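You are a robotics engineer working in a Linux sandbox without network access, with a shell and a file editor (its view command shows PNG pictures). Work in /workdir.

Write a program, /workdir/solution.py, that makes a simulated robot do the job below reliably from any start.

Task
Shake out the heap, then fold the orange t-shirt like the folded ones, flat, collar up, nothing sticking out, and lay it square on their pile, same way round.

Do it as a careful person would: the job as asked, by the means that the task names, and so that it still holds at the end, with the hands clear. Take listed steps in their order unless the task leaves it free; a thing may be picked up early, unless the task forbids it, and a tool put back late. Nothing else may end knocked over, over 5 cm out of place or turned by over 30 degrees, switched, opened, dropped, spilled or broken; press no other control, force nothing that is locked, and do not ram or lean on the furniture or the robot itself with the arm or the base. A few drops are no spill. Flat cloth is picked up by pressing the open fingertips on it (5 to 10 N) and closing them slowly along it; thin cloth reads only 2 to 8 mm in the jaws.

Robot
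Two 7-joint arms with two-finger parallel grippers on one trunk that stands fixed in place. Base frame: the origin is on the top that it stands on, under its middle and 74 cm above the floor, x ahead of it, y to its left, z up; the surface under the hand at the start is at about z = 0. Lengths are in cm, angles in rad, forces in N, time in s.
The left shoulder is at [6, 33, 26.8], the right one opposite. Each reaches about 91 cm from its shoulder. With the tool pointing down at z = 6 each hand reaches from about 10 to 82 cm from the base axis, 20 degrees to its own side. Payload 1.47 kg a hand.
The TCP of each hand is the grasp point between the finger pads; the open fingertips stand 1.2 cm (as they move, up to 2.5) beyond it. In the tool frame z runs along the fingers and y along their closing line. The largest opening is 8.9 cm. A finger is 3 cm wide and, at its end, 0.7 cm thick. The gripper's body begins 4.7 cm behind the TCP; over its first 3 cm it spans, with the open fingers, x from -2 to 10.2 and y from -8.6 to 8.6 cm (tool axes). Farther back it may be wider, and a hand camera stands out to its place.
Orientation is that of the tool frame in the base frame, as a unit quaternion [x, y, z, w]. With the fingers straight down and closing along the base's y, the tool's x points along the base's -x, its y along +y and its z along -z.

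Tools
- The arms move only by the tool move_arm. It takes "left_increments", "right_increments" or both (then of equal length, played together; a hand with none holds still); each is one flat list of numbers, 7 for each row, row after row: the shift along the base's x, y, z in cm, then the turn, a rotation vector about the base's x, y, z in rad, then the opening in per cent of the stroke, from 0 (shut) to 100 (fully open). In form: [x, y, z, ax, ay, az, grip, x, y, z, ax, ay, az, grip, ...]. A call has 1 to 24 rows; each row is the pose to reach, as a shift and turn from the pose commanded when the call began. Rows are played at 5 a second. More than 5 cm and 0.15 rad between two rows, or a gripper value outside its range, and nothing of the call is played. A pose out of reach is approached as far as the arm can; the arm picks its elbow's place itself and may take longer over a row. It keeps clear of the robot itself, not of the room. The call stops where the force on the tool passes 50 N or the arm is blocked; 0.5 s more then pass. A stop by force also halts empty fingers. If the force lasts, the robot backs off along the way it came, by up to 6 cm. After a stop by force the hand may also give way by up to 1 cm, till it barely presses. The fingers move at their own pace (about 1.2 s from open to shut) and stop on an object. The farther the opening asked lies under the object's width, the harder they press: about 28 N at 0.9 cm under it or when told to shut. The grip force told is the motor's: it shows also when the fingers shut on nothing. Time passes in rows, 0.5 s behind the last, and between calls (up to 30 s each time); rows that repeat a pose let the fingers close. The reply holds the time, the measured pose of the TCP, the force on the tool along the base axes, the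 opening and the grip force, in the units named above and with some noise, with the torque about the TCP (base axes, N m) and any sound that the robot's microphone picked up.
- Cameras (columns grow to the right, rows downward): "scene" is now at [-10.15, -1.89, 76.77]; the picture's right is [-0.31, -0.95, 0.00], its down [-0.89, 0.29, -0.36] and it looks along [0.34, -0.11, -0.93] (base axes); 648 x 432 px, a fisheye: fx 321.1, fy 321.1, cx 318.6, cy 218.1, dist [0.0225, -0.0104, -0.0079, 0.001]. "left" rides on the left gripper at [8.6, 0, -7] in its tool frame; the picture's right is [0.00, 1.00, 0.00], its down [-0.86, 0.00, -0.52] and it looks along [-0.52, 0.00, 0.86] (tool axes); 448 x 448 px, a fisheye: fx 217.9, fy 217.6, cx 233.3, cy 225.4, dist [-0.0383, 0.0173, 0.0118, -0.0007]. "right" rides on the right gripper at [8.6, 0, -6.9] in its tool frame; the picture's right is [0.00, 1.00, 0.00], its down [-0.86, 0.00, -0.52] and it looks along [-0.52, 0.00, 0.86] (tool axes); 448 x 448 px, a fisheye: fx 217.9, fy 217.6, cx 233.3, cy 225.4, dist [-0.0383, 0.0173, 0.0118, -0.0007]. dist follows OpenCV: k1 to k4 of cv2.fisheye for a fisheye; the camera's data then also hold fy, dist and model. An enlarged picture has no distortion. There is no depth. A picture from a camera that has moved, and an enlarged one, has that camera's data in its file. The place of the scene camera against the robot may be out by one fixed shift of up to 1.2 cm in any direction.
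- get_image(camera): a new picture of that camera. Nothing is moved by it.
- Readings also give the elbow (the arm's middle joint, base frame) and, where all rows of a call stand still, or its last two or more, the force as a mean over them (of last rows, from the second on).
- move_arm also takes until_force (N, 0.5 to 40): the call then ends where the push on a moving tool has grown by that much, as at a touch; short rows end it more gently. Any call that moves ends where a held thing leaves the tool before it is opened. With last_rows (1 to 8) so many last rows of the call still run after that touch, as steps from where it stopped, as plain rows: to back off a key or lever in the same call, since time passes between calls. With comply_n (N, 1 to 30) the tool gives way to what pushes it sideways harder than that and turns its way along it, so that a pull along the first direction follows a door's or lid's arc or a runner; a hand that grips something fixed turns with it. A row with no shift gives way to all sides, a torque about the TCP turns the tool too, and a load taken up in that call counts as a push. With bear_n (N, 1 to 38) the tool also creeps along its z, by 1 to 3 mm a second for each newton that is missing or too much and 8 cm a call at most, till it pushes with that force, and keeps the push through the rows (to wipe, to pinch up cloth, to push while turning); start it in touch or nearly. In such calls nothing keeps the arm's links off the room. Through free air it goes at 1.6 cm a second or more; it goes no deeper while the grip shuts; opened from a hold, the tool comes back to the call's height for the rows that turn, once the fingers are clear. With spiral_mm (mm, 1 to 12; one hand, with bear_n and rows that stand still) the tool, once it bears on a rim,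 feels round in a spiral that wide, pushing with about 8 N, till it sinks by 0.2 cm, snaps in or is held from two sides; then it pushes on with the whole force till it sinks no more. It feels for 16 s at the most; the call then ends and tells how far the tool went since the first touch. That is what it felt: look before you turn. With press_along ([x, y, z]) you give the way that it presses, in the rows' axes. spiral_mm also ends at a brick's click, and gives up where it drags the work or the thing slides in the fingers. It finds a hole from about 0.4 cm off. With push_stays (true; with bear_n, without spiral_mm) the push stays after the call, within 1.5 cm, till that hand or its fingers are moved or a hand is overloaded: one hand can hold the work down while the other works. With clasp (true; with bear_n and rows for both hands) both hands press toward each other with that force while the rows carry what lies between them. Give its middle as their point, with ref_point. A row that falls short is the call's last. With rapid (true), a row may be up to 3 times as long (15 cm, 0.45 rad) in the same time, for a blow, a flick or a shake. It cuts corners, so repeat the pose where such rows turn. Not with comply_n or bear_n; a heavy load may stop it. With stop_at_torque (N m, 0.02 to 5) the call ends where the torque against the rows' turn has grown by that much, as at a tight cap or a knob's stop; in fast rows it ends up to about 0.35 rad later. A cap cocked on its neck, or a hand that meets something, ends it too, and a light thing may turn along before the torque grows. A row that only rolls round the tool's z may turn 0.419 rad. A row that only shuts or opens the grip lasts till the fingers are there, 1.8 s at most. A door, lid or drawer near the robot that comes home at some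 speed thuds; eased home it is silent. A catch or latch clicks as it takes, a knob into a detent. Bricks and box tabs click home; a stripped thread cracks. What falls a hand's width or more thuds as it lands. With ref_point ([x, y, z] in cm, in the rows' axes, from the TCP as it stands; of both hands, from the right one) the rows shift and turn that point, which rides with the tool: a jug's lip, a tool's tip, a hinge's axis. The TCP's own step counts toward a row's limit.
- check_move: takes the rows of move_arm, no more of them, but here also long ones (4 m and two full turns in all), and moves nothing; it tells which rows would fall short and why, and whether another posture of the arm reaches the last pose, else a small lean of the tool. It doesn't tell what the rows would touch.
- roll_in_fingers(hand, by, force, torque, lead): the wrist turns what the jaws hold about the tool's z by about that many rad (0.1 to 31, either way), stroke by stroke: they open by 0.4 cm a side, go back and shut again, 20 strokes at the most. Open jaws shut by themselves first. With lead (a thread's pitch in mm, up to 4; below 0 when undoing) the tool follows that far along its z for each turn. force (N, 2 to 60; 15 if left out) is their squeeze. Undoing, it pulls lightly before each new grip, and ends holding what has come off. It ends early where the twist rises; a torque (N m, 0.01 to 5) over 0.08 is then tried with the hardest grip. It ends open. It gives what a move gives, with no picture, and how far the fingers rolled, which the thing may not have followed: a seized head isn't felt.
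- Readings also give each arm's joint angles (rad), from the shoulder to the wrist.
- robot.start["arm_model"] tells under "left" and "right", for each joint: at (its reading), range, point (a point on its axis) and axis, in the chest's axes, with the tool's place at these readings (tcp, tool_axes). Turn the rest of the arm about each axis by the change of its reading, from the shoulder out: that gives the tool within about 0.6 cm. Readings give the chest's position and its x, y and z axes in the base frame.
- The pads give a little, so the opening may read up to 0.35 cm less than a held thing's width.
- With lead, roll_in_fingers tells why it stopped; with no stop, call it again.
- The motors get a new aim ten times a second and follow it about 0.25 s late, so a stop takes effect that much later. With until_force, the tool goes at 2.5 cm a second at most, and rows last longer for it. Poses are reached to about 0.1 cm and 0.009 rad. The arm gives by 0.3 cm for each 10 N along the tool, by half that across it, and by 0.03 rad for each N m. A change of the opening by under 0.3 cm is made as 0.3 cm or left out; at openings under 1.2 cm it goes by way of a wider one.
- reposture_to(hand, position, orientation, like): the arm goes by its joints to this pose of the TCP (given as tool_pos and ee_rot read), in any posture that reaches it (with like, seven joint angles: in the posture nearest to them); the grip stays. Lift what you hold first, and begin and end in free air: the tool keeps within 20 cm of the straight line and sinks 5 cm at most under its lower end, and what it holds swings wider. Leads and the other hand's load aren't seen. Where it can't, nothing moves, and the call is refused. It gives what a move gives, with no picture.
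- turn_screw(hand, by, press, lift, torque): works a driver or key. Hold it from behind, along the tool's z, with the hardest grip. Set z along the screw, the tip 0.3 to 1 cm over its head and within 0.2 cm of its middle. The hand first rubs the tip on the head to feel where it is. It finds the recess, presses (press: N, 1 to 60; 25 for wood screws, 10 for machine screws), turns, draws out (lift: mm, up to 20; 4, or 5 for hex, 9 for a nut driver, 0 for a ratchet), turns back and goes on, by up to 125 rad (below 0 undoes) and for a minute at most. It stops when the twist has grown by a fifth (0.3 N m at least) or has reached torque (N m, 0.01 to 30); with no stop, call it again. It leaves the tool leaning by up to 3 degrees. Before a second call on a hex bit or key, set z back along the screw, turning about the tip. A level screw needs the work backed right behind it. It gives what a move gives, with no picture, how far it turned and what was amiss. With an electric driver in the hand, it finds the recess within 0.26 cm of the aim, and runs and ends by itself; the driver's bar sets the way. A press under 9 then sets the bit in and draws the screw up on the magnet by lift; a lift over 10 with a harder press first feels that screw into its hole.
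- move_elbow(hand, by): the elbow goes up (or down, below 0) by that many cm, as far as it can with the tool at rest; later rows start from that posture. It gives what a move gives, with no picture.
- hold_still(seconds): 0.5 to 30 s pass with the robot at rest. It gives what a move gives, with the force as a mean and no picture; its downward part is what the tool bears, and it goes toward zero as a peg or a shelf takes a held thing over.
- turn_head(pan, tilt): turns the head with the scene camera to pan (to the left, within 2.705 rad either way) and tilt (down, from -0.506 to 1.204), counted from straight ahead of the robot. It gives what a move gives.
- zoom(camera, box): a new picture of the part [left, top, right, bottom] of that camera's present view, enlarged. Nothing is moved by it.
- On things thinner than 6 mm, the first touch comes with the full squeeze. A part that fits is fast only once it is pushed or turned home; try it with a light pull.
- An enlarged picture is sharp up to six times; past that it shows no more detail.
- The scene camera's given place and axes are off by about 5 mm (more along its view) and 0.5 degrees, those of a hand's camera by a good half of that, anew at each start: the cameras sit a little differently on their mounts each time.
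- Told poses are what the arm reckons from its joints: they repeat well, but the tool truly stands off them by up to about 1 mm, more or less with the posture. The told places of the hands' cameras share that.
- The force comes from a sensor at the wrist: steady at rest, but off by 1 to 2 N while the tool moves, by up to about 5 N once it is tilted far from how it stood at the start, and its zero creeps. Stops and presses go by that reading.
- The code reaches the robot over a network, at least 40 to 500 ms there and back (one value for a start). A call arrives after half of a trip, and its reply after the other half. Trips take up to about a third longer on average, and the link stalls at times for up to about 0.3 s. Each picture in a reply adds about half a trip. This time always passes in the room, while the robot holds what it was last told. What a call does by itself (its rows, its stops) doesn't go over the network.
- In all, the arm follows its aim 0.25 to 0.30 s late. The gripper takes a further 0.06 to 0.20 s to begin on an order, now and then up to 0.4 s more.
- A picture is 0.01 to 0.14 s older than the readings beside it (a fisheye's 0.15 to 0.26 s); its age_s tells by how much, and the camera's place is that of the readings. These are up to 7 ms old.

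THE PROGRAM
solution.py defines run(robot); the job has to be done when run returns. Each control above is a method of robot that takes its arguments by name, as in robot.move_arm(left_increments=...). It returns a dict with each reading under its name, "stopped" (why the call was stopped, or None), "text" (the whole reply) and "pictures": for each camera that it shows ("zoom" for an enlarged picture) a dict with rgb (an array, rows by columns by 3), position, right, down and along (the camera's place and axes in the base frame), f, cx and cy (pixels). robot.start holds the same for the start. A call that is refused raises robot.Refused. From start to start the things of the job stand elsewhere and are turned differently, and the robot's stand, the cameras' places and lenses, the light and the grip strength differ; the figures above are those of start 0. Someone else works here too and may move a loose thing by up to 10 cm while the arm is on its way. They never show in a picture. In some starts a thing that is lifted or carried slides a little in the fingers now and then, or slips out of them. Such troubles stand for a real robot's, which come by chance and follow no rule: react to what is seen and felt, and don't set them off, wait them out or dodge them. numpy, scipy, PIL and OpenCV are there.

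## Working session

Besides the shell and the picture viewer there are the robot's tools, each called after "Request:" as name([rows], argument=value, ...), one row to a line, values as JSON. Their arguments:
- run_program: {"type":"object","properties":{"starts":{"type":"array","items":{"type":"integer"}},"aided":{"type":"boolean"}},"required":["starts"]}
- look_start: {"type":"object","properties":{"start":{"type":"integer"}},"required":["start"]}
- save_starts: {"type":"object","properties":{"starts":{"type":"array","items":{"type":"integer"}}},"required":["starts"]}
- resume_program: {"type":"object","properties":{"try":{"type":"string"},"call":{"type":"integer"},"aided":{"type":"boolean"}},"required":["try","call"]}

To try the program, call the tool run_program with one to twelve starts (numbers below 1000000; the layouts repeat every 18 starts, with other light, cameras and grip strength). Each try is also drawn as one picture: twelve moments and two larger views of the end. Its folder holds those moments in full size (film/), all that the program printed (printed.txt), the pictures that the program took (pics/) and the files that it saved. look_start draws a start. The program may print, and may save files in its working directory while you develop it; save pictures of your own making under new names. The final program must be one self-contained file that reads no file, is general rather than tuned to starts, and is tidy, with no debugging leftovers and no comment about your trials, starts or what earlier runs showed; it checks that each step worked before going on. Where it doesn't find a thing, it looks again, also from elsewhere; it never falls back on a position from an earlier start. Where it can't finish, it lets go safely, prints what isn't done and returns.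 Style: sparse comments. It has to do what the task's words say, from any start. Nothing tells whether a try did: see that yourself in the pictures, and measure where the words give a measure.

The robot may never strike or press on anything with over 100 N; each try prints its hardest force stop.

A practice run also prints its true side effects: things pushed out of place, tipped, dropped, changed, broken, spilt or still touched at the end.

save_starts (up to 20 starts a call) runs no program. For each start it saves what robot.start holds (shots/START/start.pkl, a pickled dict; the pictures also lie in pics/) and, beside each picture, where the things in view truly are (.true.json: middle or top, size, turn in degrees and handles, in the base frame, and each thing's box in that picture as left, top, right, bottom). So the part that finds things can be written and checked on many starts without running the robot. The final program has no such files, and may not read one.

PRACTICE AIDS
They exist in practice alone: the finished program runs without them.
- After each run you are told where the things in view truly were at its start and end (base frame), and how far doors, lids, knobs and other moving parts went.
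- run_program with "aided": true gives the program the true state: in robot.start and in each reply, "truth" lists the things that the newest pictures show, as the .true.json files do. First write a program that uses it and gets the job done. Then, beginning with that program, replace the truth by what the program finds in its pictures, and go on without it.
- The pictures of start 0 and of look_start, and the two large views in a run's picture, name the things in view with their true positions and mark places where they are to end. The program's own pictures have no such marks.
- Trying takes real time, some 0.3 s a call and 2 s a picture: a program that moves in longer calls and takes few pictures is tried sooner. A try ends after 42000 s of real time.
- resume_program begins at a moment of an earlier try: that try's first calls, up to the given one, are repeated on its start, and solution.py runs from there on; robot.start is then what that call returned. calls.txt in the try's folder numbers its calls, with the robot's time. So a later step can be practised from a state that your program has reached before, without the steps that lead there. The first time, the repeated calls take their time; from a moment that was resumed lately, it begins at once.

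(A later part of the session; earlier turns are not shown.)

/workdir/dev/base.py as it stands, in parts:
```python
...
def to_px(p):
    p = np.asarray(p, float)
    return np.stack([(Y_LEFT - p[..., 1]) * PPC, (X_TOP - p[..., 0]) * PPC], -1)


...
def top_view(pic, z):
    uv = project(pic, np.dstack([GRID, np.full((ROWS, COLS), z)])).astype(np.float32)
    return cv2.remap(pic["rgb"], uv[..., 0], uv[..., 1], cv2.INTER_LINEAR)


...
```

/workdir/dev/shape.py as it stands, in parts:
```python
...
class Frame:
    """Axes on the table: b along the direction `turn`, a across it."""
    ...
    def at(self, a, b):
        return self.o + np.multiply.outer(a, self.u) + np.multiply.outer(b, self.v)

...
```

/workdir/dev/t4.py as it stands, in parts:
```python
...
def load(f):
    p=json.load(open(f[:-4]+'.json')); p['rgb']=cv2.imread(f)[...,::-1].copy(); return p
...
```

```bash
cd /workdir; cat dev/work.py
```

```text
class Retry(Exception):
    """A step went wrong: let go, look again and carry on from what is seen."""


class Job:
    def __init__(self, robot):
        self.robot, self.arms = robot, Arms(robot)
        self.shift = np.zeros(2)
        self.frame, self.folded, self.held, self.trust = None, (), [], False

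    # Seeing

    def zoom(self, points):
        uv = project(self.scene, np.c_[points - self.shift, np.zeros(len(points))])
        box = [*np.maximum(uv.min(0), 0), *np.minimum(uv.max(0), self.scene["rgb"].shape[1::-1])]
        pic = self.robot.zoom(camera="scene", box=[int(v) for v in box])["pictures"]["zoom"]
        return {**pic, "position": pic["position"] + vec(self.shift, 0)}

    def overview(self):
        return self.zoom(np.array([(5, 35), (5, -45), (self.far + 2, self.left - 8), (self.far + 2, self.right), (30, self.right), (25, self.left - 8)]))

    def hand_picture(self, h):
        pic = self.robot.get_image(camera=h)["pictures"][h]
        v, u = np.mgrid[:pic["rgb"].shape[0], :pic["rgb"].shape[1]]
        du, dv = (u - pic["cx"]) / pic["f"], (v - pic["cy"]) / pic["f"]
        clear = (dv < 0.05 + np.clip(np.abs(du) - 0.45, 0, 0.25)) & (np.hypot(du, dv) < 0.98)
        return {**pic, "rgb": pic["rgb"] * clear[..., None]}

    def cloth_in(self, pic, z, margin=0.5):
        rgb = top_view(pic, z)
        ground = np.asarray(pic["position"])[:2] + (GRID - np.asarray(pic["position"])[:2]) * pic["position"][2] / (pic["position"][2] - z)
        seen = morph(rgb.max(2) > 8, cv2.MORPH_ERODE, 0.4) & (sample(self.inset, ground) > margin)
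        return *cloth_mask(rgb, seen), seen

    def set_table(self):
        self.inset, self.far, self.left, self.right = find_table(top_view({**self.scene, "position": self.scene["position"] + vec(self.shift, 0)}, 0))

    def begin(self):
        for h in HANDS:
            self.arms.reposture(h, *self.park_pose(h))
        self.robot.turn_head(pan=0, tilt=1.1)
        self.scene = self.robot.get_image(camera="scene")["pictures"]["scene"]
        self.set_table()
        self.find_pile()

    def over_pile(self, p):
        self.arms.fast({"left": [(vec(p - [5, 0], 29), PI, None, PLUMB)]}, hold=2)
        return self.hand_picture("left")

    def pile_blob(self, pic, z, p):
        cloth, white, _ = self.cloth_in(pic, z)
        mask = min(blobs(cloth), key=lambda m: np.linalg.norm(centre(m) - p))
        return mask, daisy(mask, white)

    def find_pile(self):
        """Measures the pile with the left hand's camera and sets the scene camera right by its print."""
        view = self.overview()
        cloth, white, _ = self.cloth_in(view, 3)
        boxy = lambda m: area(m) / np.prod(cv2.minAreaRect(outline(m).astype(np.float32))[1])
        p = centre(max((m for m in blobs(cloth, 200) if daisy(m, white) is not None), key=boxy))
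        pics = [self.over_pile(p + [0, dy]) for dy in (-6, 6)]
        gap = [self.pile_blob(pics[0], z, p)[1] - self.pile_blob(pics[1], z, p)[1] for z in (2, 6)]
        self.height = 2 + 4 * gap[0][1] / (gap[0][1] - gap[1][1])
        spot = self.pile_blob(pics[0], self.height, p)[1]
        self.pile = Packet(np.logical_and(*(self.pile_blob(pic, self.height - 1, p)[0] for pic in pics)), lambda o: spot - o)
        error = spot - self.pile_blob(view, self.height, p)[1]
        self.shift = self.shift + error
        self.set_table()
        self.pile_mask = self.pile_blob({**view, "position": view["position"] + vec(error, 0)}, 0.4, p)[0]
        self.park(["left"], 0)
        log("pile", self.pile.o, np.degrees(self.pile.turn) + 90, self.pile.size, self.height, "shift", self.shift, "table", self.far, self.left, self.right)  #dev

    def look(self):
        self.cloth, self.white, seen = self.cloth_in(pic := self.overview(), 0.4)
        if self.cloth[self.pile_mask].mean() < 0.88:
            self.find_pile()
            return self.look()
        by_pile = morph(self.pile_mask, cv2.MORPH_DILATE, 1.5)
        self.blind = morph(~seen | by_pile | morph(self.white & ~self.cloth, cv2.MORPH_OPEN, 2), cv2.MORPH_DILATE, 0.8)
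        found = blobs(morph(self.cloth & ~by_pile, cv2.MORPH_OPEN, 0.6))
        self.mask = found[0] if found else None
        dev_look(self, pic)  #dev

    def register(self, points):
        """Where the hands' cameras see the cloth round their points, against the last look."""
        n, m = 14 * PPC, 4 * PPC
        edge = cv2.GaussianBlur(morph(self.cloth, cv2.MORPH_GRADIENT, 1).astype(np.float32), (0, 0), PPC) + 0.1
        shifts = (m - np.stack(np.mgrid[:2 * m + 1, :2 * m + 1], -1)) / PPC
        scores = {}
        for h, p in points.items():
            mask, _, seen = self.cloth_in(self.hand_picture(h), 0.4, 1.0)
            w = np.exp(-((GRID - p) ** 2).sum(-1) / 72) * edge * ~self.blind
            c, r = np.round(to_px(p)).astype(int) + n + m
            cut = lambda a, k: np.pad(a.astype(np.float32), n + m)[r - k:r + k + 1, c - k:c + k + 1]
            agree = cv2.matchTemplate(cut((2.0 * mask - 1) * seen, n + m), cut((2.0 * self.cloth - 1) * w, n), cv2.TM_CCORR)
            scores[h] = agree / (cv2.matchTemplate(cut(seen, n + m), cut(w, n), cv2.TM_CCORR) + 1e-3)
        best = lambda score, near, pull: shifts.reshape(-1, 2)[np.argmax(score - pull * ((shifts - near) ** 2).sum(-1))]
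        both = np.mean(list(scores.values()), 0)
        common = best(both, 0, 0.012)
        log("register", common, round(float(both.max()), 2), {h: (best(s, common, 0.04), round(float(s.max()), 2)) for h, s in scores.items()})  #dev
        if not self.trust and (both.max() < 0.7 or np.linalg.norm(common) > 2.6):
            self.trust = True
            raise Retry("the shirt is not where it was seen")
        self.trust = False
        return {h: best(score, common, 0.04) for h, score in scores.items()}

    # Hands

    def park_pose(self, h):
        return np.array([29, 46 * SIDE[h], 28.0]), PI * SIDE[h]

    def park(self, hands=HANDS, lift=6):
        A = self.arms
        ways = {}
        for h in hands:
            p, (yaw, lean) = A.pos(h), A.attitude(h)
            ways[h] = [(p + Rot.from_rotvec(lean).apply(UP * lift),)] * (lift > 0) + [(*self.park_pose(h), 50, PLUMB)]
        A.fast(ways)
        for h in hands:
            if abs(A.r[h + "_joint angles"][2]) > 0.7 or np.linalg.norm(A.pos(h) - self.park_pose(h)[0]) > 2:
                A.reposture(h, *self.park_pose(h))

    def move(self, ways, **kw):
        """A move with cloth in the hands."""
        A = self.arms
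        if not A.go(ways, **kw) and "until_force" not in kw:
            raise Retry("a move was cut short")
        if not all(A.holds(h) for h in ways):
            raise Retry("the cloth slipped out")

    def pinch(self, grasps, grip, z=0.0):
        """grasps: hand -> (point, yaw, lean). Takes the cloth there and gives the fingertips' places."""
        A = self.arms
        if not A.fast({h: [(vec(p, z + 12), yaw, grip, lean)] for h, (p, yaw, lean) in grasps.items()}, hold=1):
            raise Retry("a hand did not get there")
        d = self.register({h: g[0] for h, g in grasps.items()})
        if not A.go({h: [(vec(p + d[h], z + touch_height(grip, lean) + 0.4),)] for h, (p, _, lean) in grasps.items()}, step=3):
            raise Retry("a hand did not get down")
        A.go({h: [(None,)] * 3 + [(None, None, 0)] for h in grasps}, bear_n=7)
        if not all(A.holds(h) for h in grasps):
            raise Retry("the fingers missed the cloth")
        return {h: A.pos(h) for h in grasps}

    def grasp(self, h, p, closing, like=PI, also=(), lean=PLUMB):
        A = self.arms
        return p, A.yaw_for(h, p, closing, like), A.lean_for(h, [vec(q, z) for q in (p, *also) for z in (0, 12)], closing, lean)

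    def let_go(self, sweep, grip=50):
        """Opens the hands and wipes each held edge flat along its sweep."""
        A = self.arms
        A.go({h: [(None, None, grip), (A.pos(h) + vec(d, 0),), (A.pos(h) + vec(d, 3),)] for h, d in sweep.items()}, step=2.1)
        self.park(list(sweep), 4)

    def share(self, p, q):
        """Which hand takes which point, so that the arms keep apart, and how well."""
        def room(points):
            l, r = (np.linspace(self.arms.chain[h].point[0, :2], points[h], 12) for h in HANDS)
            stretch = max(np.linalg.norm(line[-1] - line[0]) for line in (l, r))
            return np.linalg.norm(l[:, None] - r, axis=-1).min() - 3 * max(stretch - 74, 0)
        points = max(({"left": p, "right": q}, {"left": q, "right": p}), key=room)
        return points, room(points)

    # Folding

    def turn_over(self, at, reach, way, z, apex, pull=0.0):
        A = self.arms
        ways = {h: [] for h in at}
        if pull > 0:
            at = {h: p - vec(way * pull, 0) for h, p in at.items()}
            ways = {h: [(p + UP,)] for h, p in at.items()}
        for t in np.linspace(0, 1, 7)[1:]:
            s = 0.3 * (1 - np.cos(PI * t)) + 0.4 * t
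            for h, p in at.items():
                ways[h].append((p + vec(way * 2 * reach[h] * s, z * t + apex * reach[h] * np.sin(PI * t)),))
        self.move(ways, step=3 + max(reach.values()) / 20, hold=1)
        dev_snap(self, list(at)[:1])  #dev
        self.let_go({h: way * 4 for h in at})

    def fold_side(self, f, s):
        half, grip = self.pile.size[0] / 2 - 0.3, 50
        gap = grip * STROKE
        a = np.arange(15, CUFF[0] + 1, 0.2)
        p = f.at(s * a, CUFF[1])
        cuff = min(a[sample(self.mask | self.blind, p)].max(initial=17), CUFF[0])
        b = next((b for b in np.arange(4, 12) if sample(self.inset, f.at(s * (SIDE_SEAM + 2), b)) > 2.2), 12)
        inner = np.array([(cuff - 2.5, CUFF[1]), (SIDE_SEAM - 2.5, b)])
        way = -s * f.u
        points, _ = self.share(*f.at(s * (inner[:, 0] + gap / 2), inner[:, 1]))
        reach = {h: s * f.of(p)[0] - gap / 2 - half for h, p in points.items()}
        pull = np.clip(-f.at(0, 25)[1] - 2, 0, 6) if way[1] < 0 and not self.folded else 0
        at = self.pinch({h: self.grasp(h, p, way, also=[p - way * pull, p + way * 2 * reach[h]]) for h, p in points.items()}, grip)
        self.frame = Frame(f.o - way * (gap / 2 + pull), f.turn)
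        self.turn_over(at, reach, way, 0.8, 0.7, pull)

    def fold_half(self, f):
        grip = P.get("half_grip", 65)
        gap = grip * STROKE
        b = next((b for b in np.arange(LENGTH - 5.1, 38, -0.5) if sample(self.inset, f.at(np.array([-8, 8]), b + gap + 0.8)).min() > 0.5), 38)
        reach = b - 24.5
        points, _ = self.share(*f.at(np.array([-8, 8]), b + gap / 2))
        at = self.pinch({h: self.grasp(h, p, f.v, 1.6 * PI) for h, p in points.items()}, grip)
        self.frame = Frame(f.at(0, gap / 2), f.turn)
        self.turn_over(at, dict.fromkeys(at, reach), -f.v, 1.6, 0.8)

    def swing_round(self, k):
        """Tows the folded shirt by its fold until it lies the same way round as the pile, handy for both arms."""
        A, h, grip, radius = self.arms, "right", 60, P.get("radius", 15)
        turn = wrap(self.pile.turn - k.turn - 0.7) + 0.7
        p = k.at(0, k.size[1] / 2 - P.get("tow_depth", 2.5) + grip * STROKE / 2)
        start = p - k.v * radius
        goal = np.array([min(self.far - 7, 52) - radius, -7])
        first = start + k.v * np.clip((goal - start) @ k.v, 2, 30)
        goal = goal if abs(turn) > 1 else first + np.clip(goal - first, -4, 4)
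        path = [(first + (goal - first) * t + heading(k.turn + turn * t) * radius, turn * t) for t in np.linspace(0, 1, 2 + int(abs(turn) / 0.125))]
        _, yaw, lean = grasp = self.grasp(h, p, k.v, PI + turn / 2)
        at = self.pinch({h: grasp}, grip)[h]
        self.move({h: [(at + vec(q - p, P.get("tow_lift", 0.6)), yaw + t) for q, t in path]}, step=3.5, turn=0.14, hold=1)
        dev_snap(self, [h])  #dev
        self.let_go({h: heading(k.turn + turn) * 3})

    def stack(self, k):
        """Hangs the folded shirt from the corners of its open end and lays it on the pile, fold first."""
        A, pile, grip, depth = self.arms, self.pile, 60, P.get("depth", 3.0)
        across, drop = k.size[0] / 2 - 2.4, k.size[1] - depth
        points = {h: k.at(-SIDE[h] * across, depth - k.size[1] / 2 - grip * STROKE / 2) for h in HANDS}
        grasps = {h: (p, A.yaw_for(h, p, k.v, {"left": 1.6, "right": 0.7}[h] * PI), vec(k.v * 0.3 * (h == "right"), 0)) for h, p in points.items()}
        at = self.pinch(grasps, grip)
        dev_snap(self, ["left"])  #dev
        across = np.linalg.norm((at["left"] - at["right"])[:2]) / 2
        turn = wrap(pile.turn - k.turn)

        def pose(h, f, b, z, tilt):
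            _, yaw, lean = grasps[h]
            t = turn * (f is pile)
            yaw, lean = split(Rot.from_rotvec(vec(f.u * tilt, 0)) * Rot.from_rotvec(UP * t) * down(yaw, lean), yaw + t)
            return vec(f.at(-SIDE[h] * across, b), z + 0.45 * (h == "right")), yaw, None, lean

        b0, top = k.of((at["left"] + at["right"])[:2] / 2)[1], self.height + drop
        self.move({h: [pose(h, k, b0 + 3, 8, 0), pose(h, k, b0 + 14, drop, 0.4), pose(h, k, b0 + 17, top + 5, 0.6)] for h in HANDS}, step=4.2)
        dev_zoom(self, k.o, 15)  #dev
        end = depth - k.size[1] / 2 + P.get("end", 0)
        start = end + drop + P.get("over", 2.5)
        self.move({h: [pose(h, pile, start, top + 3, 1.0)] for h in HANDS}, step=3.5, hold=2)
        dev_zoom(self, pile.o, 15)  #dev
        steps = [(start - 4, top - 2, 0.9), (end + 6, self.height + 7, 0.45), (end + 2, self.height + 3, 0.3), (end, self.height + P.get("z_end", 1.8), 0.25)]
        self.move({h: [pose(h, pile, *step) for step in steps] for h in HANDS}, step=3, hold=1)
        dev_snap(self, HANDS)  #dev
        self.let_go({h: -pile.v * P.get("sweep", 3.5) for h in HANDS})

    # Shaking out

    def shake(self, hands, times):
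        A = self.arms
        self.move({h: [(A.pos(h) + UP * z,) for z in (6, -5, -5, 6) * times + (0,)] for h in hands}, step=13, rapid=True, hold=1)

    def hanging(self, x, top):
        """How far the cloth hangs down in the plane at x, and whether its print faces the robot."""
        y = np.mean([self.arms.pos(h)[1] for h in HANDS if self.arms.holds(h)])
        pic = self.zoom(np.array([(x - 5, y + 25), (x - 5, y - 25), (x + 45, y)]))
        cloth, _, seen = self.cloth_in(pic, 0)
        found = blobs(cloth & ~morph(self.pile_mask, cv2.MORPH_DILATE, 2), 8)
        cx, _, cz = pic["position"]
        nearest = GRID[found[0]][:, 0].min() if found else self.far
        drop = top - cz * (1 - (x - cx) / (nearest - cx))
        ys, zs = np.meshgrid(np.arange(-9, 9, 0.2) + y, top - np.arange(22, 40, 0.2))
        uv = project(pic, np.dstack([np.full_like(ys, x), ys, zs])).astype(np.float32)
        red = chroma(cv2.remap(pic["rgb"], uv[..., 0], uv[..., 1], cv2.INTER_LINEAR))[0]
        pale = (red < np.median(red) - 0.3).mean()
        log("hanging", round(drop, 1), "pale", round(pale, 3))  #dev
        return float(np.clip(drop, 18, top - 3)), pale > 0.025

    def shake_one(self, tip, out):
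        """Hangs the shirt from one hand and draws it out along the table."""
        A = self.arms
        h, grip = min(HANDS, key=lambda h: abs(np.linalg.norm(tip - A.chain[h].point[0, :2]) - 40)), 60
        at = self.pinch({h: self.grasp(h, tip - out * 1.6, out)}, grip)[h]
        x, y, top = 38, self.pile.o[1] - 26 if h == "right" else -34, 62
        y, way = (min(y, 10), -1) if h == "right" else (y, 1)
        az = A.azimuth(h, (x, y))
        lean = vec(-perp(heading(az)) * 0.9, 0)
        self.move({h: [(at + UP * 14,), ((x, y, top), az + SIDE[h] * PI, None, lean)]}, step=9, turn=0.3, rapid=True)
        self.shake([h], 2)
        drop, _ = self.hanging(x, A.pos(h)[2])
        run = min(drop + 8, 52 if h == "right" else self.pile.o[1] - 16 - y)
        steps = [(0, drop + 2, 0.7), (8, drop - 3, 0.6), (run, 2, 0)]
        self.move({h: [((x, y + way * s, z), None, None, lean * k) for s, z, k in steps]}, step=7, turn=0.3, rapid=True)
        self.held = [A.pos(h)[:2]]
        self.let_go({h: np.array([0, way * 3])})

    def shake_two(self, ends, hem):
        """Stretches the shirt between two of its corners, shakes it and lays it out across the table."""
        A, grip, x, top = self.arms, 55, 34, 55
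        points, _ = self.share(*(tip for tip, _ in ends))
        out = {h: next(o for tip, o in ends if tip is p) for h, p in points.items()}
        line = points["left"] - points["right"]
        turn = wrap(PI / 2 - angle(line))
        grasps = {h: self.grasp(h, p - out[h] * (0.4 if hem else 1.2), out[h], PI - SIDE[h] * turn / 2) for h, p in points.items()}
        at = self.pinch(grasps, grip)
        span = np.linalg.norm(at["left"] - at["right"]) / 2 - 1
        y = min(-3, self.pile.o[1] - self.pile.size[0] / 2 - 30)

        def pose(h, x, z):
            tilt = np.clip((x - 24) / 27, -0.4, 0.6 * min(z / 30, 1) + 0.1)
            return (x, y + SIDE[h] * span, z), grasps[h][1] + turn, None, (0, -tilt, 0)

        self.move({h: [(at[h] + UP * 10,), pose(h, x, top)] for h in HANDS}, step=9, turn=0.3, rapid=True)
        self.move({h: [(A.pos(h) + [0, SIDE[h] * (31 - span), 0],)] for h in HANDS}, step=1.3, until_force=2.5)
        span = (A.pos("left") - A.pos("right"))[1] / 2 - 0.3
        self.move({h: [pose(h, x, top + z) for z in (6, -5, -5, 6) * 2 + (0,)] for h in HANDS}, step=13, turn=0.3, rapid=True, hold=2)
        drop, faces = self.hanging(x, top)
        log("span", 2 * span, "hem", hem)  #dev
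        hem = hem and drop > LENGTH - 7
        way = -1 if hem and P.get("toward", faces) else 1
        drop = LENGTH - 2.8 if hem else drop
        start, end = (self.far + 1, max(self.far - 50, 11)) if way < 0 else (12, min(self.far + 2, 63) if hem else min(self.far - 5, 22 + drop))
        if way > 0 and hem:
            start = min(start + 3, end - drop)
        steps = [(start - way * 0, drop + 4), (start + way * 5, drop - 2.5), (end - way * 4, 4.5), (end, 1.2)]
        self.move({h: [pose(h, *step) for step in steps] for h in HANDS}, step=5.5, turn=0.3, rapid=True)
        self.held = [A.pos(h)[:2] for h in HANDS]
        self.let_go({h: Rot.from_rotvec(UP * turn).apply(vec(out[h], 0))[:2] * 3 for h in HANDS})

    def shake_out(self):
        edge = outline(self.mask)
        found, _, _ = corners(self.mask, self.zoom(np.array([edge.min(0) - 2, edge.max(0) + 2, edge[edge[:, 0].argmin()]])))
        found = [c for c in found if sample(self.inset, c[0]) > 1]
        fresh = lambda p: all(np.linalg.norm(p - q) > 12 for q in self.held)
        pairs = []
        for i, (p, po, ps, ph) in enumerate(found):
            for q, qo, qs, qh in found[:i]:
                d = np.linalg.norm(p - q)
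                if d < 24 or self.share(p, q)[1] < 17:
                    continue
                along = unit(q - p)
                hem = 26 < d < 39 and min(ph, qh) > 0.72 * d and abs(ph - qh) < 0.01
                score = min(d, 45) + 24 * (fresh(p) + fresh(q)) + 10 * (ps + qs) + 12 * ((ph > 14) + (qh > 14)) + 100 * hem
                side = perp(along) * np.sign(perp(along) @ (p - centre(self.mask)))
                pairs.append((score, hem, [(p + along * 2, side), (q - along * 2, side)] if hem else [(p, po), (q, qo)]))
        dev_pairs(self, found, pairs)  #dev
        self.frame, self.folded = None, ()
        if pairs and area(self.mask) > 450:
            _, hem, ends = max(pairs, key=lambda pair: pair[0])
            self.shake_two(ends, hem)
        else:
            c = centre(self.mask)
            tip, out, _, _ = max(found, key=lambda k: np.linalg.norm(k[0] - c) + 3 * k[2] + 10 * fresh(k[0]) + 0.3 * min(k[3], 15) - 0.3 * (k[0] - c)[0])
            self.shake_one(tip, out)

    # What to do next

    def match(self, folded):
        """The shirt's frame if it lies flat with these sides folded in."""
        half = self.pile.size[0] / 2 - 0.3
        model = np.c_[np.clip(SHIRT[:, 0], -half if -1 in folded else -99, half if 1 in folded else 99), SHIRT[:, 1]]
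        firm = (np.abs(model[:, 0]) < SIDE_SEAM - 3) | (model[:, 1] < 25)
        mid = Frame((0, 0), 0).of(centre(paint(Frame((10, 0), 0).at(*model.T))) - (10, 0))
        turns = [self.frame.turn] if folded else np.arange(8) * PI / 4
        starts = [Frame(centre(self.mask) - Frame((0, 0), t).at(*mid), t) for t in turns] + [self.frame] * bool(folded)
        edge = outline(self.mask)
        f, miss = min((f.fit(model, edge, self.blind) for f in starts), key=lambda fit: np.minimum(fit[1], 3).mean())
        shape = paint(f.at(*model.T))
        over = area(self.mask & ~morph(shape, cv2.MORPH_DILATE, 1.5))
        short = area(shape & ~self.mask & ~self.blind)
        log("match", folded, f.o, round(f.turn, 2), "miss", round((miss[firm] > 1.5).mean(), 2), round(miss[firm].mean(), 2), "over", over, "short", short)  #dev
        if (miss[firm] > 1.5).mean() < 0.1 and over < 40 and short < 260 and (daisy(self.mask, self.white) is None or P.get("toward")):
            return f

    def packet(self):
        spot = daisy(self.mask, self.white)
        if spot is None and P.get("toward"):  #dev
            spot = centre(self.mask) + [5, 0]  #dev
        if spot is not None:
            k = Packet(self.mask, lambda o: spot - o)
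            log("packet", k.o, round(k.turn, 2), k.size, round(k.bulge, 1), round(k.dent, 1), k.of(spot))  #dev
            if np.abs(k.size - self.pile.size).max() < 3.5 and k.bulge < 3 and k.dent < 3:
                return k

    def step(self):
        """Does the next step for the shirt as it lies now."""
        if len(self.folded) == 2 and (k := self.packet()):
            near = k.at(0, -k.size[1] / 2)
            if abs(wrap(self.pile.turn - k.turn)) > 0.45 or not (22 < near[0] < 46 and -16 < near[1] < 8):
                return self.swing_round(k)
            self.stack(k)
            return True
        for folded in (self.folded, self.folded[:-1]):
            if f := self.match(folded):
                if len(folded) == 2:
                    return self.fold_half(f)
                s = -folded[0] if folded else 1 if f.u[1] > 0 else -1
                self.frame, self.folded = f, folded
                try:
                    return self.fold_side(f, s)
                finally:
                    self.folded = (*folded, s)
            if not folded:
                break
        self.shake_out()

    def recover(self):
        A = self.arms
        for h in HANDS:
            if A.holds(h) and A.pos(h)[2] > 8:
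                p = A.pos(h)
                A.go({h: [((np.clip(p[0], 30, self.far - 15), np.clip(p[1], -35, self.pile.o[1] - 28), p[2]),), (None, None, None, PLUMB)]})
                A.go({h: [(vec(A.pos(h) + [0, -8, 0], 6),)]})
        A.go({h: [(None, None, 50)] for h in HANDS})
        self.park()
```

```bash
cd /workdir; ls runs | tail -40; ls runs/008_start*/pics | head -40; cat dev/fake.py dev/sheet.py; head -30 $(ls -d runs/008_* | head -1)/log.txt | cut -c1-260; grep -h "^pile" runs/008_*/log.txt runs/009_*/log.txt
```

```text
002_start1
004_start0
005_start3
005_start5
005_start7
006_start1
006_start11
006_start2
006_start3
006_start5
006_start7
006_start8
006_start9
007_start1
007_start10
007_start12
007_start13
007_start15
007_start2
007_start28
007_start3
007_start4
007_start5
007_start6
007_start9
008_start18
008_start23
008_start34
008_start35
008_start36
008_start41
008_start43
008_start44
008_start51
008_start52
008_start53
009_start37
009_start40
009_start42
009_start46
runs/008_start18/pics:
000_left.json
000_left.png
000_right.json
000_right.png
000_scene.json
000_scene.png
005_scene.json
005_scene.png
006_zoom.json
006_zoom.png
008_left.json
008_left.png
010_left.json
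010_left.png
013_zoom.json
013_zoom.png

runs/008_start23/pics:
000_left.json
000_left.png
000_right.json
000_right.png
000_scene.json
000_scene.png
005_scene.json
005_scene.png
006_zoom.json
006_zoom.png
008_left.json
008_left.png
010_left.json
010_left.png
013_zoom.json
013_zoom.png

runs/008_start34/pics:
000_left.json
000_left.png
000_right.json
"""Dry run: a stand-in robot that checks row limits and reach, with still pictures."""
import sys, pickle, json, os, importlib.util, numpy as np
from scipy.spatial.transform import Rotation as Rot
K=int(sys.argv[1]); k=K%18; os.makedirs(f'/tmp/dry_start{K}',exist_ok=True)
s=pickle.load(open(f'/workdir/shots/{k}/start.pkl','rb')); s['truth']=json.load(open(f'/workdir/shots/{k}/pics/000_scene.true.json'))['things']
os.chdir(f'/tmp/dry_start{K}')
spec=importlib.util.spec_from_file_location('sol','/workdir/solution.py'); S=importlib.util.module_from_spec(spec); spec.loader.exec_module(S)
t=s['truth'][0]; c=np.array(t['own_corners'])[:,:2]; FAR=max(c[:2,0].max()+2,58)
SH=S.paint(S.Frame(c[:2].mean(0),S.angle(S.perp(c[0]-c[1]))).at(*S.SHIRT.T)) if t['lies_open']>.9 else np.linalg.norm(S.GRID-t['centre'][:2],axis=-1)<10
class Fake:
    class Refused(Exception): pass
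    def __init__(f):
        f.start=s; f.s={a:b for a,b in s.items() if a!='pictures'}; f.s['text']=''
        f.ch={h:S.Chain(s['arm_model'][h],np.array(s['chest position'])) for h in S.HANDS}
    def out(f,**k): return {**f.s,'pictures':{},**k}
    def turn_head(f,**k): return f.out()
    def hold_still(f,**k): return f.out()
    def render(f,pos,right,down,along,fl,n):
        v,u=np.mgrid[:n[0],:n[1]]; u=(u-n[1]/2)/fl; v=(v-n[0]/2)/fl; r=np.hypot(u,v)+1e-9; fish=fl<400; q=np.sin(r)/r if fish else 1+0*r; d=(np.cos(r) if fish else 1+0*r)[...,None]*along+(u*q)[...,None]*right+(v*q)[...,None]*down
        hit=lambda z:(pos+d*((z-pos[2])/np.minimum(d[...,2],-1e-3))[...,None])[...,:2]
        img=np.zeros((*n,3),np.uint8); img[:]=(120,70,40); p=hit(0)
        img[(p[...,0]<FAR)&(np.abs(p[...,1]-2)<63)]=(170,140,100)
        img[S.sample(SH,p)]=(170,85,55)
        t=s['truth'][1]; F=S.Frame(t['centre'][:2],np.radians(t['yaw']-90))
        for z in (1,2,3.1): img[(np.abs(F.of(hit(z)))<[10.75,12.2]).all(-1)]=(170,85,55)
        img[np.linalg.norm(F.of(hit(4.1))-[0,6],axis=-1)<2.6]=(220,215,200)
        return dict(model='fisheye' if fish else None,dist=[0]*4,rgb=img,position=list(pos),right=list(right),down=list(down),along=list(along),f=fl,cx=n[1]/2,cy=n[0]/2)
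    def scene(f,fl,n): return f.render(np.array([-9,0,77.4]),np.array([0,-1.,0]),np.array([-.89,0,-.4555]),np.array([.4555,0,-.89]),fl,n)
    def get_image(f,camera):
        if camera=='scene': return f.out(pictures={camera:f.scene(321,(432,648))})
        R=Rot.from_quat(f.s[camera+'_ee_rot'])
        return f.out(pictures={camera:f.render(f.s[camera+'_tool_pos']+R.apply([8.6,0,-7]),R.apply([0,1,0]),R.apply([-.857,0,-.516]),R.apply([-.516,0,.857]),218,(448,448))})
    def zoom(f,camera,box): return f.out(pictures={'zoom':f.scene(430,(648,648))})
    def put(f,h,p,r,q):
        q,e=f.ch[h].solve(np.array(p),r,q)
        f.s[h+'_tool_pos']=list(p); f.s[h+'_ee_rot']=list(r.as_quat()); f.s[h+'_joint angles']=list(q); return e
    def reposture_to(f,hand,position,orientation,like):
        f.put(hand,position,Rot.from_quat(orientation),like); return f.out()
    def move_arm(f,rapid=False,**k):
        t=''
        for h in S.HANDS:
            if h+'_increments' not in k: continue
            rows=np.array(k[h+'_increments']).reshape(-1,7); assert len(rows)<=24
            p0,r0=np.array(f.s[h+'_tool_pos']),Rot.from_quat(f.s[h+'_ee_rot']); pp,pr=np.zeros(3),Rot.identity()
            for i,w in enumerate(rows):
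                r=Rot.from_rotvec(w[3:6]); m=3 if rapid else 1
                assert np.linalg.norm(w[:3]-pp)<=5*m and (r*pr.inv()).magnitude()<=0.15*m and 0<=w[6]<=100,(h,i,w)
                pp,pr=w[:3],r
                e=f.put(h,p0+w[:3],r*r0,f.s[h+'_joint angles'])
                if e>0.5: t=f'REACH {h} row {i} err {e:.1f} q {np.round(f.s[h+"_joint angles"],1)}'
            f.s[h+'_opening']=max(0.3,round(w[6]*0.0888,2))
        f.s['clock']+=0.2*len(rows)+0.6
        return f.out(text=t)
S.run(Fake())
"""sheet.py ROUND starts(comma) pattern [cols] [width]: contact sheet into pics/m.png"""
import sys,glob,cv2,numpy as np,os
rnd,starts,pat=sys.argv[1:4]; cols=int(sys.argv[4]) if len(sys.argv)>4 else 0; W=int(sys.argv[5]) if len(sys.argv)>5 else 380
rows=[]
for s in starts.split(','):
    fs=[f for p in pat.split(',') for f in sorted(glob.glob(f'/workdir/runs/{int(rnd):03d}_*start{s}/{p}')) if '/000_' not in f]
    r=[]
    for f in fs:
        im=cv2.imread(f)
        if os.environ.get('CROP') and 'look' in f:
            a=[int(v) for v in os.environ['CROP'].split(',')]; im=im[a[0]:a[1],a[2]:a[3]]
        im=cv2.resize(im,(W,int(im.shape[0]*W/im.shape[1])),interpolation=cv2.INTER_AREA)
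        cv2.putText(im,f'{s} {os.path.basename(f)[:-4]}',(4,14),0,0.45,(255,255,0),1); r.append(im)
    rows.append(r)
if cols:
    a=sum(rows,[]); rows=[a[i:i+cols] for i in range(0,len(a),cols)]
n=max(map(len,rows)); out=[]
for r in rows:
    if not r: continue
    H=max(i.shape[0] for i in r); o=np.zeros((H,n*W,3),np.uint8)
    for j,i in enumerate(r): o[:i.shape[0],j*W:(j+1)*W]=i
    out.append(o)
cv2.imwrite('/workdir/pics/m.png',np.vstack(out))
#1 reposture:reposture_to t=3.1 (+3.1, real 8/8) | l [29.0, 46.0, 30.5] F[0, 0, 0] o8.87 g0 j3=-0.0 | r [42.4, -18.6, 26.6] F[0, 0, 0] o8.87 g0 j3=-0.9 
#2 reposture:reposture_to t=6.4 (+3.3, real 10/18) | l [29.0, 46.0, 30.5] F[0, 0, 0] o8.87 g0 j3=-0.0 | r [29.0, -46.0, 30.5] F[0, 0, 0] o8.87 g0 j3=-0.0 
#3 begin:turn_head t=8.2 (+1.8, real 5/23) | l [29.0, 46.0, 30.5] F[0, 0, 0] o8.87 g0 j3=-0.0 | r [29.0, -46.0, 30.5] F[0, 0, 0] o8.87 g0 j3=-0.0 
#4 begin:get_image t=8.2 (+0.0, real 3/26) 
#5 zoom:zoom t=8.2 (+0.0, real 3/30) 
#6 over_pile:move_arm t=11.2 (+3.0, real 5/35) | l [41.3, 32.7, 31.6] F[0, 0, 0] o8.87 g0 j3=0.3 | r [29.0, -46.0, 30.5] F[0, 0, 0] o8.87 g0 j3=-0.0 
#7 hand_picture:get_image t=11.2 (+0.0, real 2/37) 
#8 over_pile:move_arm t=13.3 (+2.1, real 4/41) | l [41.3, 44.9, 31.4] F[0, 0, 0] o8.87 g0 j3=0.1 | r [29.0, -46.0, 30.5] F[0, 0, 0] o8.87 g0 j3=-0.0 
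#9 hand_picture:get_image t=13.3 (+0.0, real 2/44) 
#10 park:move_arm t=16.4 (+3.1, real 7/52) | l [29.0, 46.0, 30.6] F[0, 0, 0] o4.49 g0 j3=0.0 | r [29.0, -46.0, 30.5] F[0, 0, 0] o8.87 g0 j3=-0.0 
pile [44.48106432 37.95009911] 75.42202117004136 [20.64789487 21.28382888] 2.921820978865415 shift [-2.92223602 -1.02327252] table 65.6742786761562 66.79952867242736 -59.80721164613664
#11 zoom:zoom t=16.4 (+0.0, real 3/55) 
look 1 2014 {'top_z': 0.7, 'own_corners': [[57.4, 14.8, 0.2], [57.9, -21.7, 0.3], [19.4, -31.5, 0.3], [18.6, 23.4, 0.3]], 'lies_open': 1.0, 'neck': [9.3, -4.2, 0.2]}
match () [56.78370566 -4.57839927] 3.15 miss 0.01 0.27 over 0.0 short 8.92
== shake_one
#12 safe:move_arm t=19.2 (+2.8, real 7/62) | l [29.0, 46.0, 30.6] F[0, 0, 0] o4.49 g0 j3=0.0 | r [33.4, -15.6, 14.5] F[0, 0, 0] o5.36 g0 j3=0.7 
#13 safe:move_arm t=20.7 (+1.5, real 6/68) | l [29.0, 45.9, 30.6] F[0, 0, 0] o4.49 g0 j3=0.0 | r [33.5, -15.5, 5.6] F[0, 0, 0] o5.36 g0 j3=0.8 
#14 safe:move_arm t=23.1 (+2.4, real 9/77) | l [29.0, 45.9, 30.6] F[0, 0, 0] o4.49 g0 j3=0.0 | r [33.5, -15.5, 5.6] F[0, 0, 0] o0.0 g21 j3=0.8 
#15 safe:move_arm t=25.9 (+2.8, real 11/88) | l [29.0, 45.9, 30.6] F[0, 0, 0] o4.49 g0 j3=0.0 | r [36.8, 8.4, 63.5] F[0, 0, 0] o0.0 g21 j3=0.6 
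#16 safe:move_arm t=29.2 (+3.3, real 15/103) | l [29.0, 45.9, 30.5] F[0, 0, 0] o4.49 g0 j3=0.0 | r [36.8, 8.4, 63.6] F[0, 0, 0] o0.0 g21 j3=0.6 
#17 safe:move_arm t=33.5 (+4.3, real 18/121) | l [29.0, 46.0, 30.5] F[0, 0, 0] o4.49 g0 j3=0.0 | r [38.2, -42.0, 5.5] F[0, 0, 0] o0.0 g21 j3=0.0 
#18 safe:move_arm t=37.0 (+3.5, real 13/134) | l [29.0, 46.0, 30.5] F[0, 0, 0] o4.49 g0 j3=0.0 | r [38.1, -45.0, 8.4] F[0, 0, 0] o4.4 g0 j3=-0.0 
#19 safe:move_arm t=38.7 (+1.7, real 6/140) | l [29.0, 46.0, 30.5] F[0, 0, 0] o4.49 g0 j3=0.0 | r [28.9, -46.0, 30.6] F[0, 0, 1] o4.4 g0 j3=0.1 
== shake_two
#20 safe:move_arm t=40.9 (+2.2, real 8/148) | l [38.0, 3.8, 14.6] F[0, 0, 0] o4.79 g0 j3=1.3 | r [38.0, -40.7, 14.4] F[0, 0, 0] o4.73 g0 j3=0.3 
#21 safe:move_arm t=42.5 (+1.6, real 5/153) | l [38.0, 3.8, 5.7] F[0, 0, 0] o4.79 g0 j3=1.0 | r [38.1, -40.9, 5.7] F[0, 0, 0] o4.73 g0 j3=0.3 
#22 safe:move_arm t=45.0 (+2.5, real 8/160) | l [38.0, 3.9, 5.6] F[0, 0, 0] o0.0 g22 j3=1.0 | r [38.0, -40.9, 5.7] F[0, 0, 0] o0.0 g20 j3=0.3 
#23 safe:move_arm t=47.7 (+2.7, real 13/174) | l [33.1, 18.3, 57.4] F[1, 0, 0] o0.0 g22 j3=0.4 | r [33.0, -24.4, 57.3] F[0, 0, 0] o0.0 g20 j3=0.3 
#24 safe:move_arm t=51.2 (+3.5, real 15/189) | l [33.1, 18.2, 57.3] F[0, 1, 0] o0.0 g22 j3=0.4 | r [33.2, -24.0, 57.3] F[0, 0, 0] o0.0 g21 j3=0.3 
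span 42.10398793396037 hem False
pile [44.48106432 37.95009911] 75.42202117004136 [20.64789487 21.28382888] 2.921820978865415 shift [-2.92223602 -1.02327252] table 65.6742786761562 66.79952867242736 -59.80721164613664
pile [46.38429013 39.81208995] 90.56095503531773 [20.46349175 21.26282552] 3.2830394681829094 shift [-1.01902308 -1.64517933] table 65.5393584129776 66.269374929862 -58.690517338121396
pile [42.81780499 41.66166939] 88.93272411079508 [20.48728952 21.35034801] 3.2653492948880274 shift [-0.03826088 -0.34184958] table 61.857033163894954 70.77698724423 -54.47877155575507
pile [45.36706847 33.21549534] 90.41218201233451 [20.44529974 21.2190143 ] 3.7637939525353357 shift [ 0.03700638 -0.1098234 ] table 67.18912436273843 61.92982456140352 -64.28835521639922
pile [44.50765391 37.82447809] 74.98622573018274 [20.48116437 21.34846396] 3.061631912975168 shift [-1.01773304 -0.35882255] table 65.72027506597196 65.92493291592127 -59.00554371002134
pile [47.26346311 39.70706907] 89.7114069534497 [20.60825859 21.35782394] 4.086343635967297 shift [ 1.60010709 -0.62417709] table 67.66514876319819 66.13260292340036 -58.38135637601466
pile [44.34416402 38.96320854] 96.59226476896445 [20.48026312 21.26018833] 2.9695179343428357 shift [-0.97287243  0.22673123] table 65.5397184951781 66.14712153518124 -58.873856282497286
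pile [41.68766116 38.99369355] 86.70183937372157 [20.60408334 21.31962011] 3.561637771932022 shift [ 0.26835123 -1.85878852] table 61.72820993584122 66.67882392548535 -58.817409194628354
pile [46.26730599 37.90578481] 95.73595191660313 [20.69533294 21.4436685 ] 3.364854452161458 shift [ 0.02567581 -0.44558434] table 66.1178356713427 66.72816369281412 -58.81927954213892
pile [41.86636404 42.05087327] 88.55735137483407 [20.46985296 21.35319818] 2.8860211459501843 shift [-1.51617544 -0.32212912] table 60.095442745930875 71.39958327518127 -53.678532151273714
pile [45.34601705 33.36369076] 90.65550003845682 [20.56876922 21.33081064] 3.4399603971539374 shift [0.5114967  0.11470442] table 66.30121979163378 61.32623349418322 -62.94537088991136
pile [42.37415442 39.91845752] 84.79834896677333 [20.56166599 21.23499463] 3.7616228127371203 shift [-0.53505604 -0.58012159] table 61.48456913827657 66.6737515430367 -58.075075749074195
pile [36.73704721 43.67325069] 85.85357585319667 [20.47278212 21.29640485] 3.8358190619372574 shift [-0.02864127 -0.81758088] table 57.15671342685372 71.56735869524557 -54.547360939662575
pile [46.31096968 29.31500697] 89.97122024273528 [20.5483898  21.39515303] 3.6323546222411958 shift [1.46818417 1.06712564] table 65.97635270541085 56.28308831780946 -65.75811981566821
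pile [38.30201204 34.73440201] 85.06793881898913 [20.54792566 21.22886644] 3.4898462279111193 shift [-2.72540948 -1.60661889] table 61.23607214428862 61.61766460074224 -64.65581865110538
```

```bash
cd /workdir; python3 dev/sheet.py 8 18,23 'pics/008_left.png,pics/010_left.png,pics/006_zoom.png' 3 520; python3 - <<'E'
import json
for t in json.load(open('/workdir/shots/0/pics/000_scene.true.json'))['things']: print(t)
print(json.load(open('/workdir/runs/008_start18/pics/008_left.json')))
E
```

```text
{'name': 'orange t-shirt', 'centre': [31.7, -3.8, 0.2], 'corners': [[19.4, -31.5, 0.3], [57.9, -21.7, 0.3], [57.4, 14.8, 0.2], [18.6, 23.4, 0.3]], 'top_z': 0.7, 'own_corners': [[57.4, 14.8, 0.2], [57.9, -21.7, 0.3], [19.4, -31.5, 0.3], [18.6, 23.4, 0.3]], 'lies_open': 1.0, 'neck': [9.3, -4.2, 0.2], 'box': [184, 95, 387, 267]}
{'name': 'folded orange t-shirt', 'centre': [45.2, 37.6, 3.1], 'size': [21.5, 24.4, 2.1], 'yaw': 78.0, 'tilt': 0, 'foot_top_z': [2.1, 4.1], 'box': [95, 143, 159, 219]}
{'name': 'folded orange t-shirt', 'centre': [44.5, 39.0, 1.0], 'size': [21.5, 24.4, 2.1], 'yaw': 75.0, 'tilt': 0, 'foot_top_z': [-0.2, 2.2], 'box': [96, 150, 161, 223]}
{'position': [49.86, 32.86, 38.66], 'right': [0.0013, -1.0, 0.0034], 'down': [-0.8556, 0.0006, 0.5177], 'along': [-0.5177, -0.0035, -0.8556], 'f': 217.9, 'cx': 233.3, 'cy': 225.4, 'fy': 217.6, 'dist': [-0.0383, 0.0173, 0.0118, -0.0007], 'model': 'fisheye', 'age_s': 0.235}
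```

View /workdir/pics/m.png

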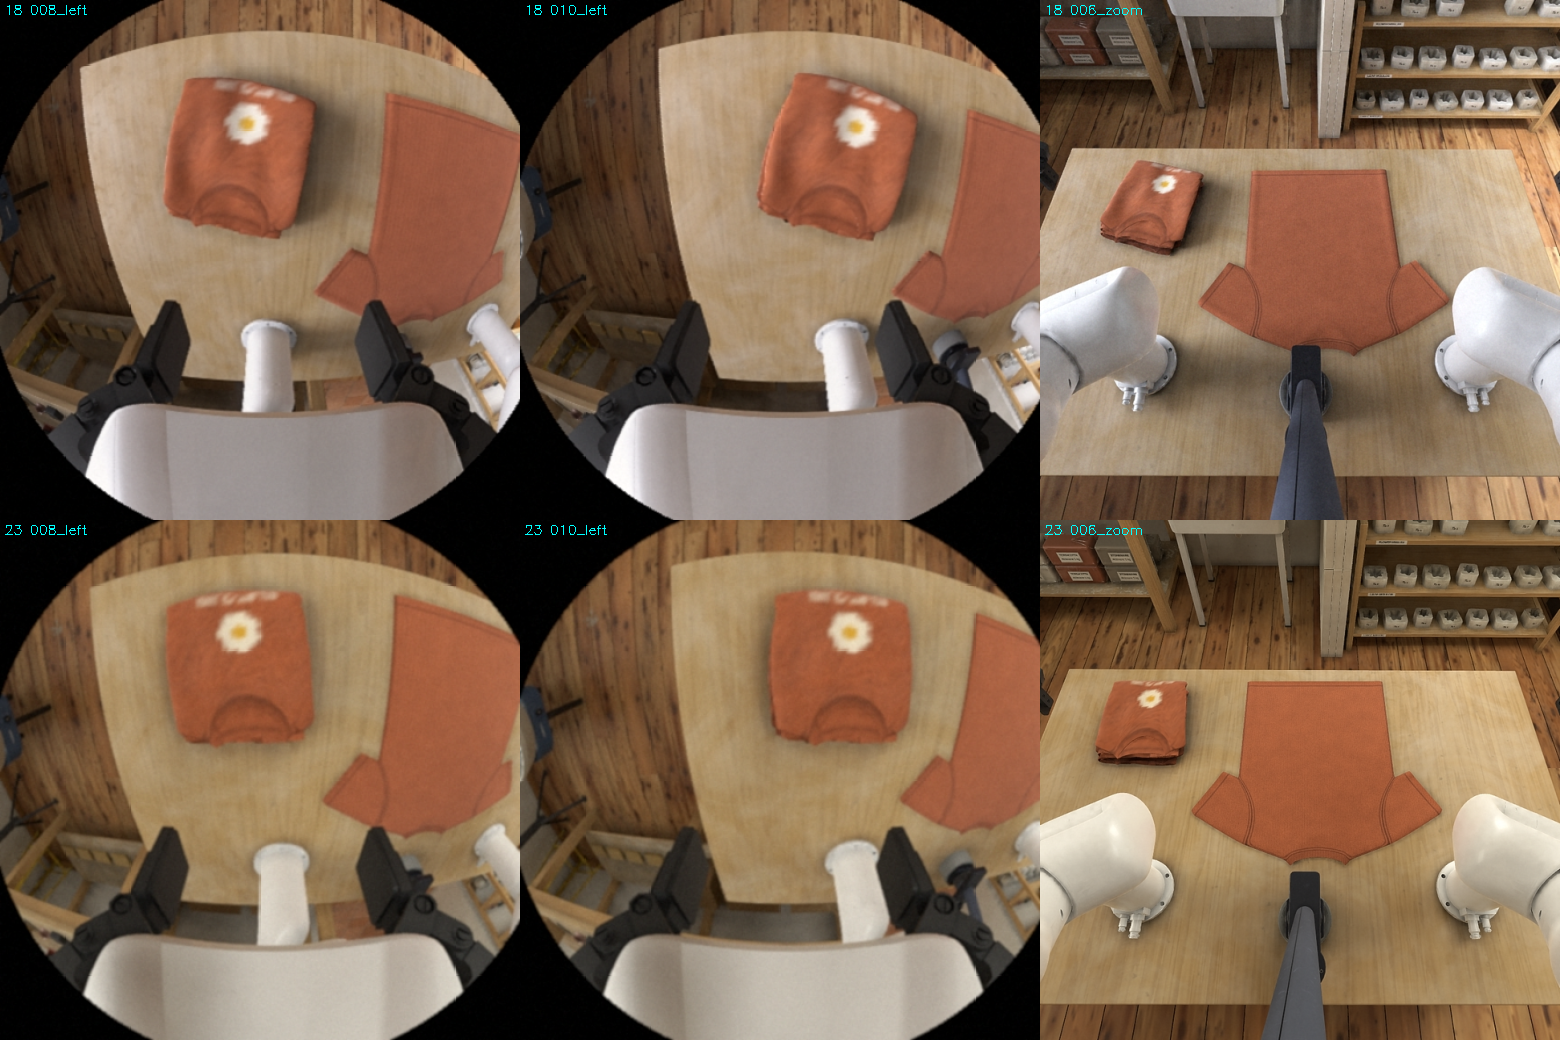

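```bash
cd /workdir; cat > dev/t5.py <<'E'
import sys,json,glob,cv2,numpy as np
sys.path.insert(0,'/workdir'); import solution as S
def load(f):
    p=json.load(open(f[:-4]+'.json')); p['rgb']=cv2.imread(f)[...,::-1].copy(); return p
rows=[]
for d,k in (('008_start18',0),('008_start23',5),('009_start46',10)):
    th=json.load(open(f'shots/{k}/pics/000_scene.true.json'))['things']
    r=[]
    for f in ('008_left','010_left','006_zoom'):
        p=load(f'runs/{d}/pics/{f}.png'); im=S.top_view(p,3.5)[...,::-1].copy()
        im=cv2.resize(im,None,fx=3,fy=3,interpolation=cv2.INTER_CUBIC)
        for t,c in zip(th[1:3],((0,255,0),(255,0,0))):
            F=S.Frame(t['centre'][:2],np.radians(t['yaw']-90)); q=F.at(np.array([-1,1,1,-1])*10.75,np.array([-1,-1,1,1])*12.2)
            cv2.polylines(im,[np.int32(S.to_px(q)*3+1)],True,c,1)
        c,rr=np.int32(S.to_px(th[1]['centre'][:2])*3); r.append(im[rr-250:rr+250,c-250:c+250])
    rows.append(np.hstack(r))
cv2.imwrite('pics/m.png',np.vstack(rows))
E
python3 dev/t5.py
```

```text
(no output)
```

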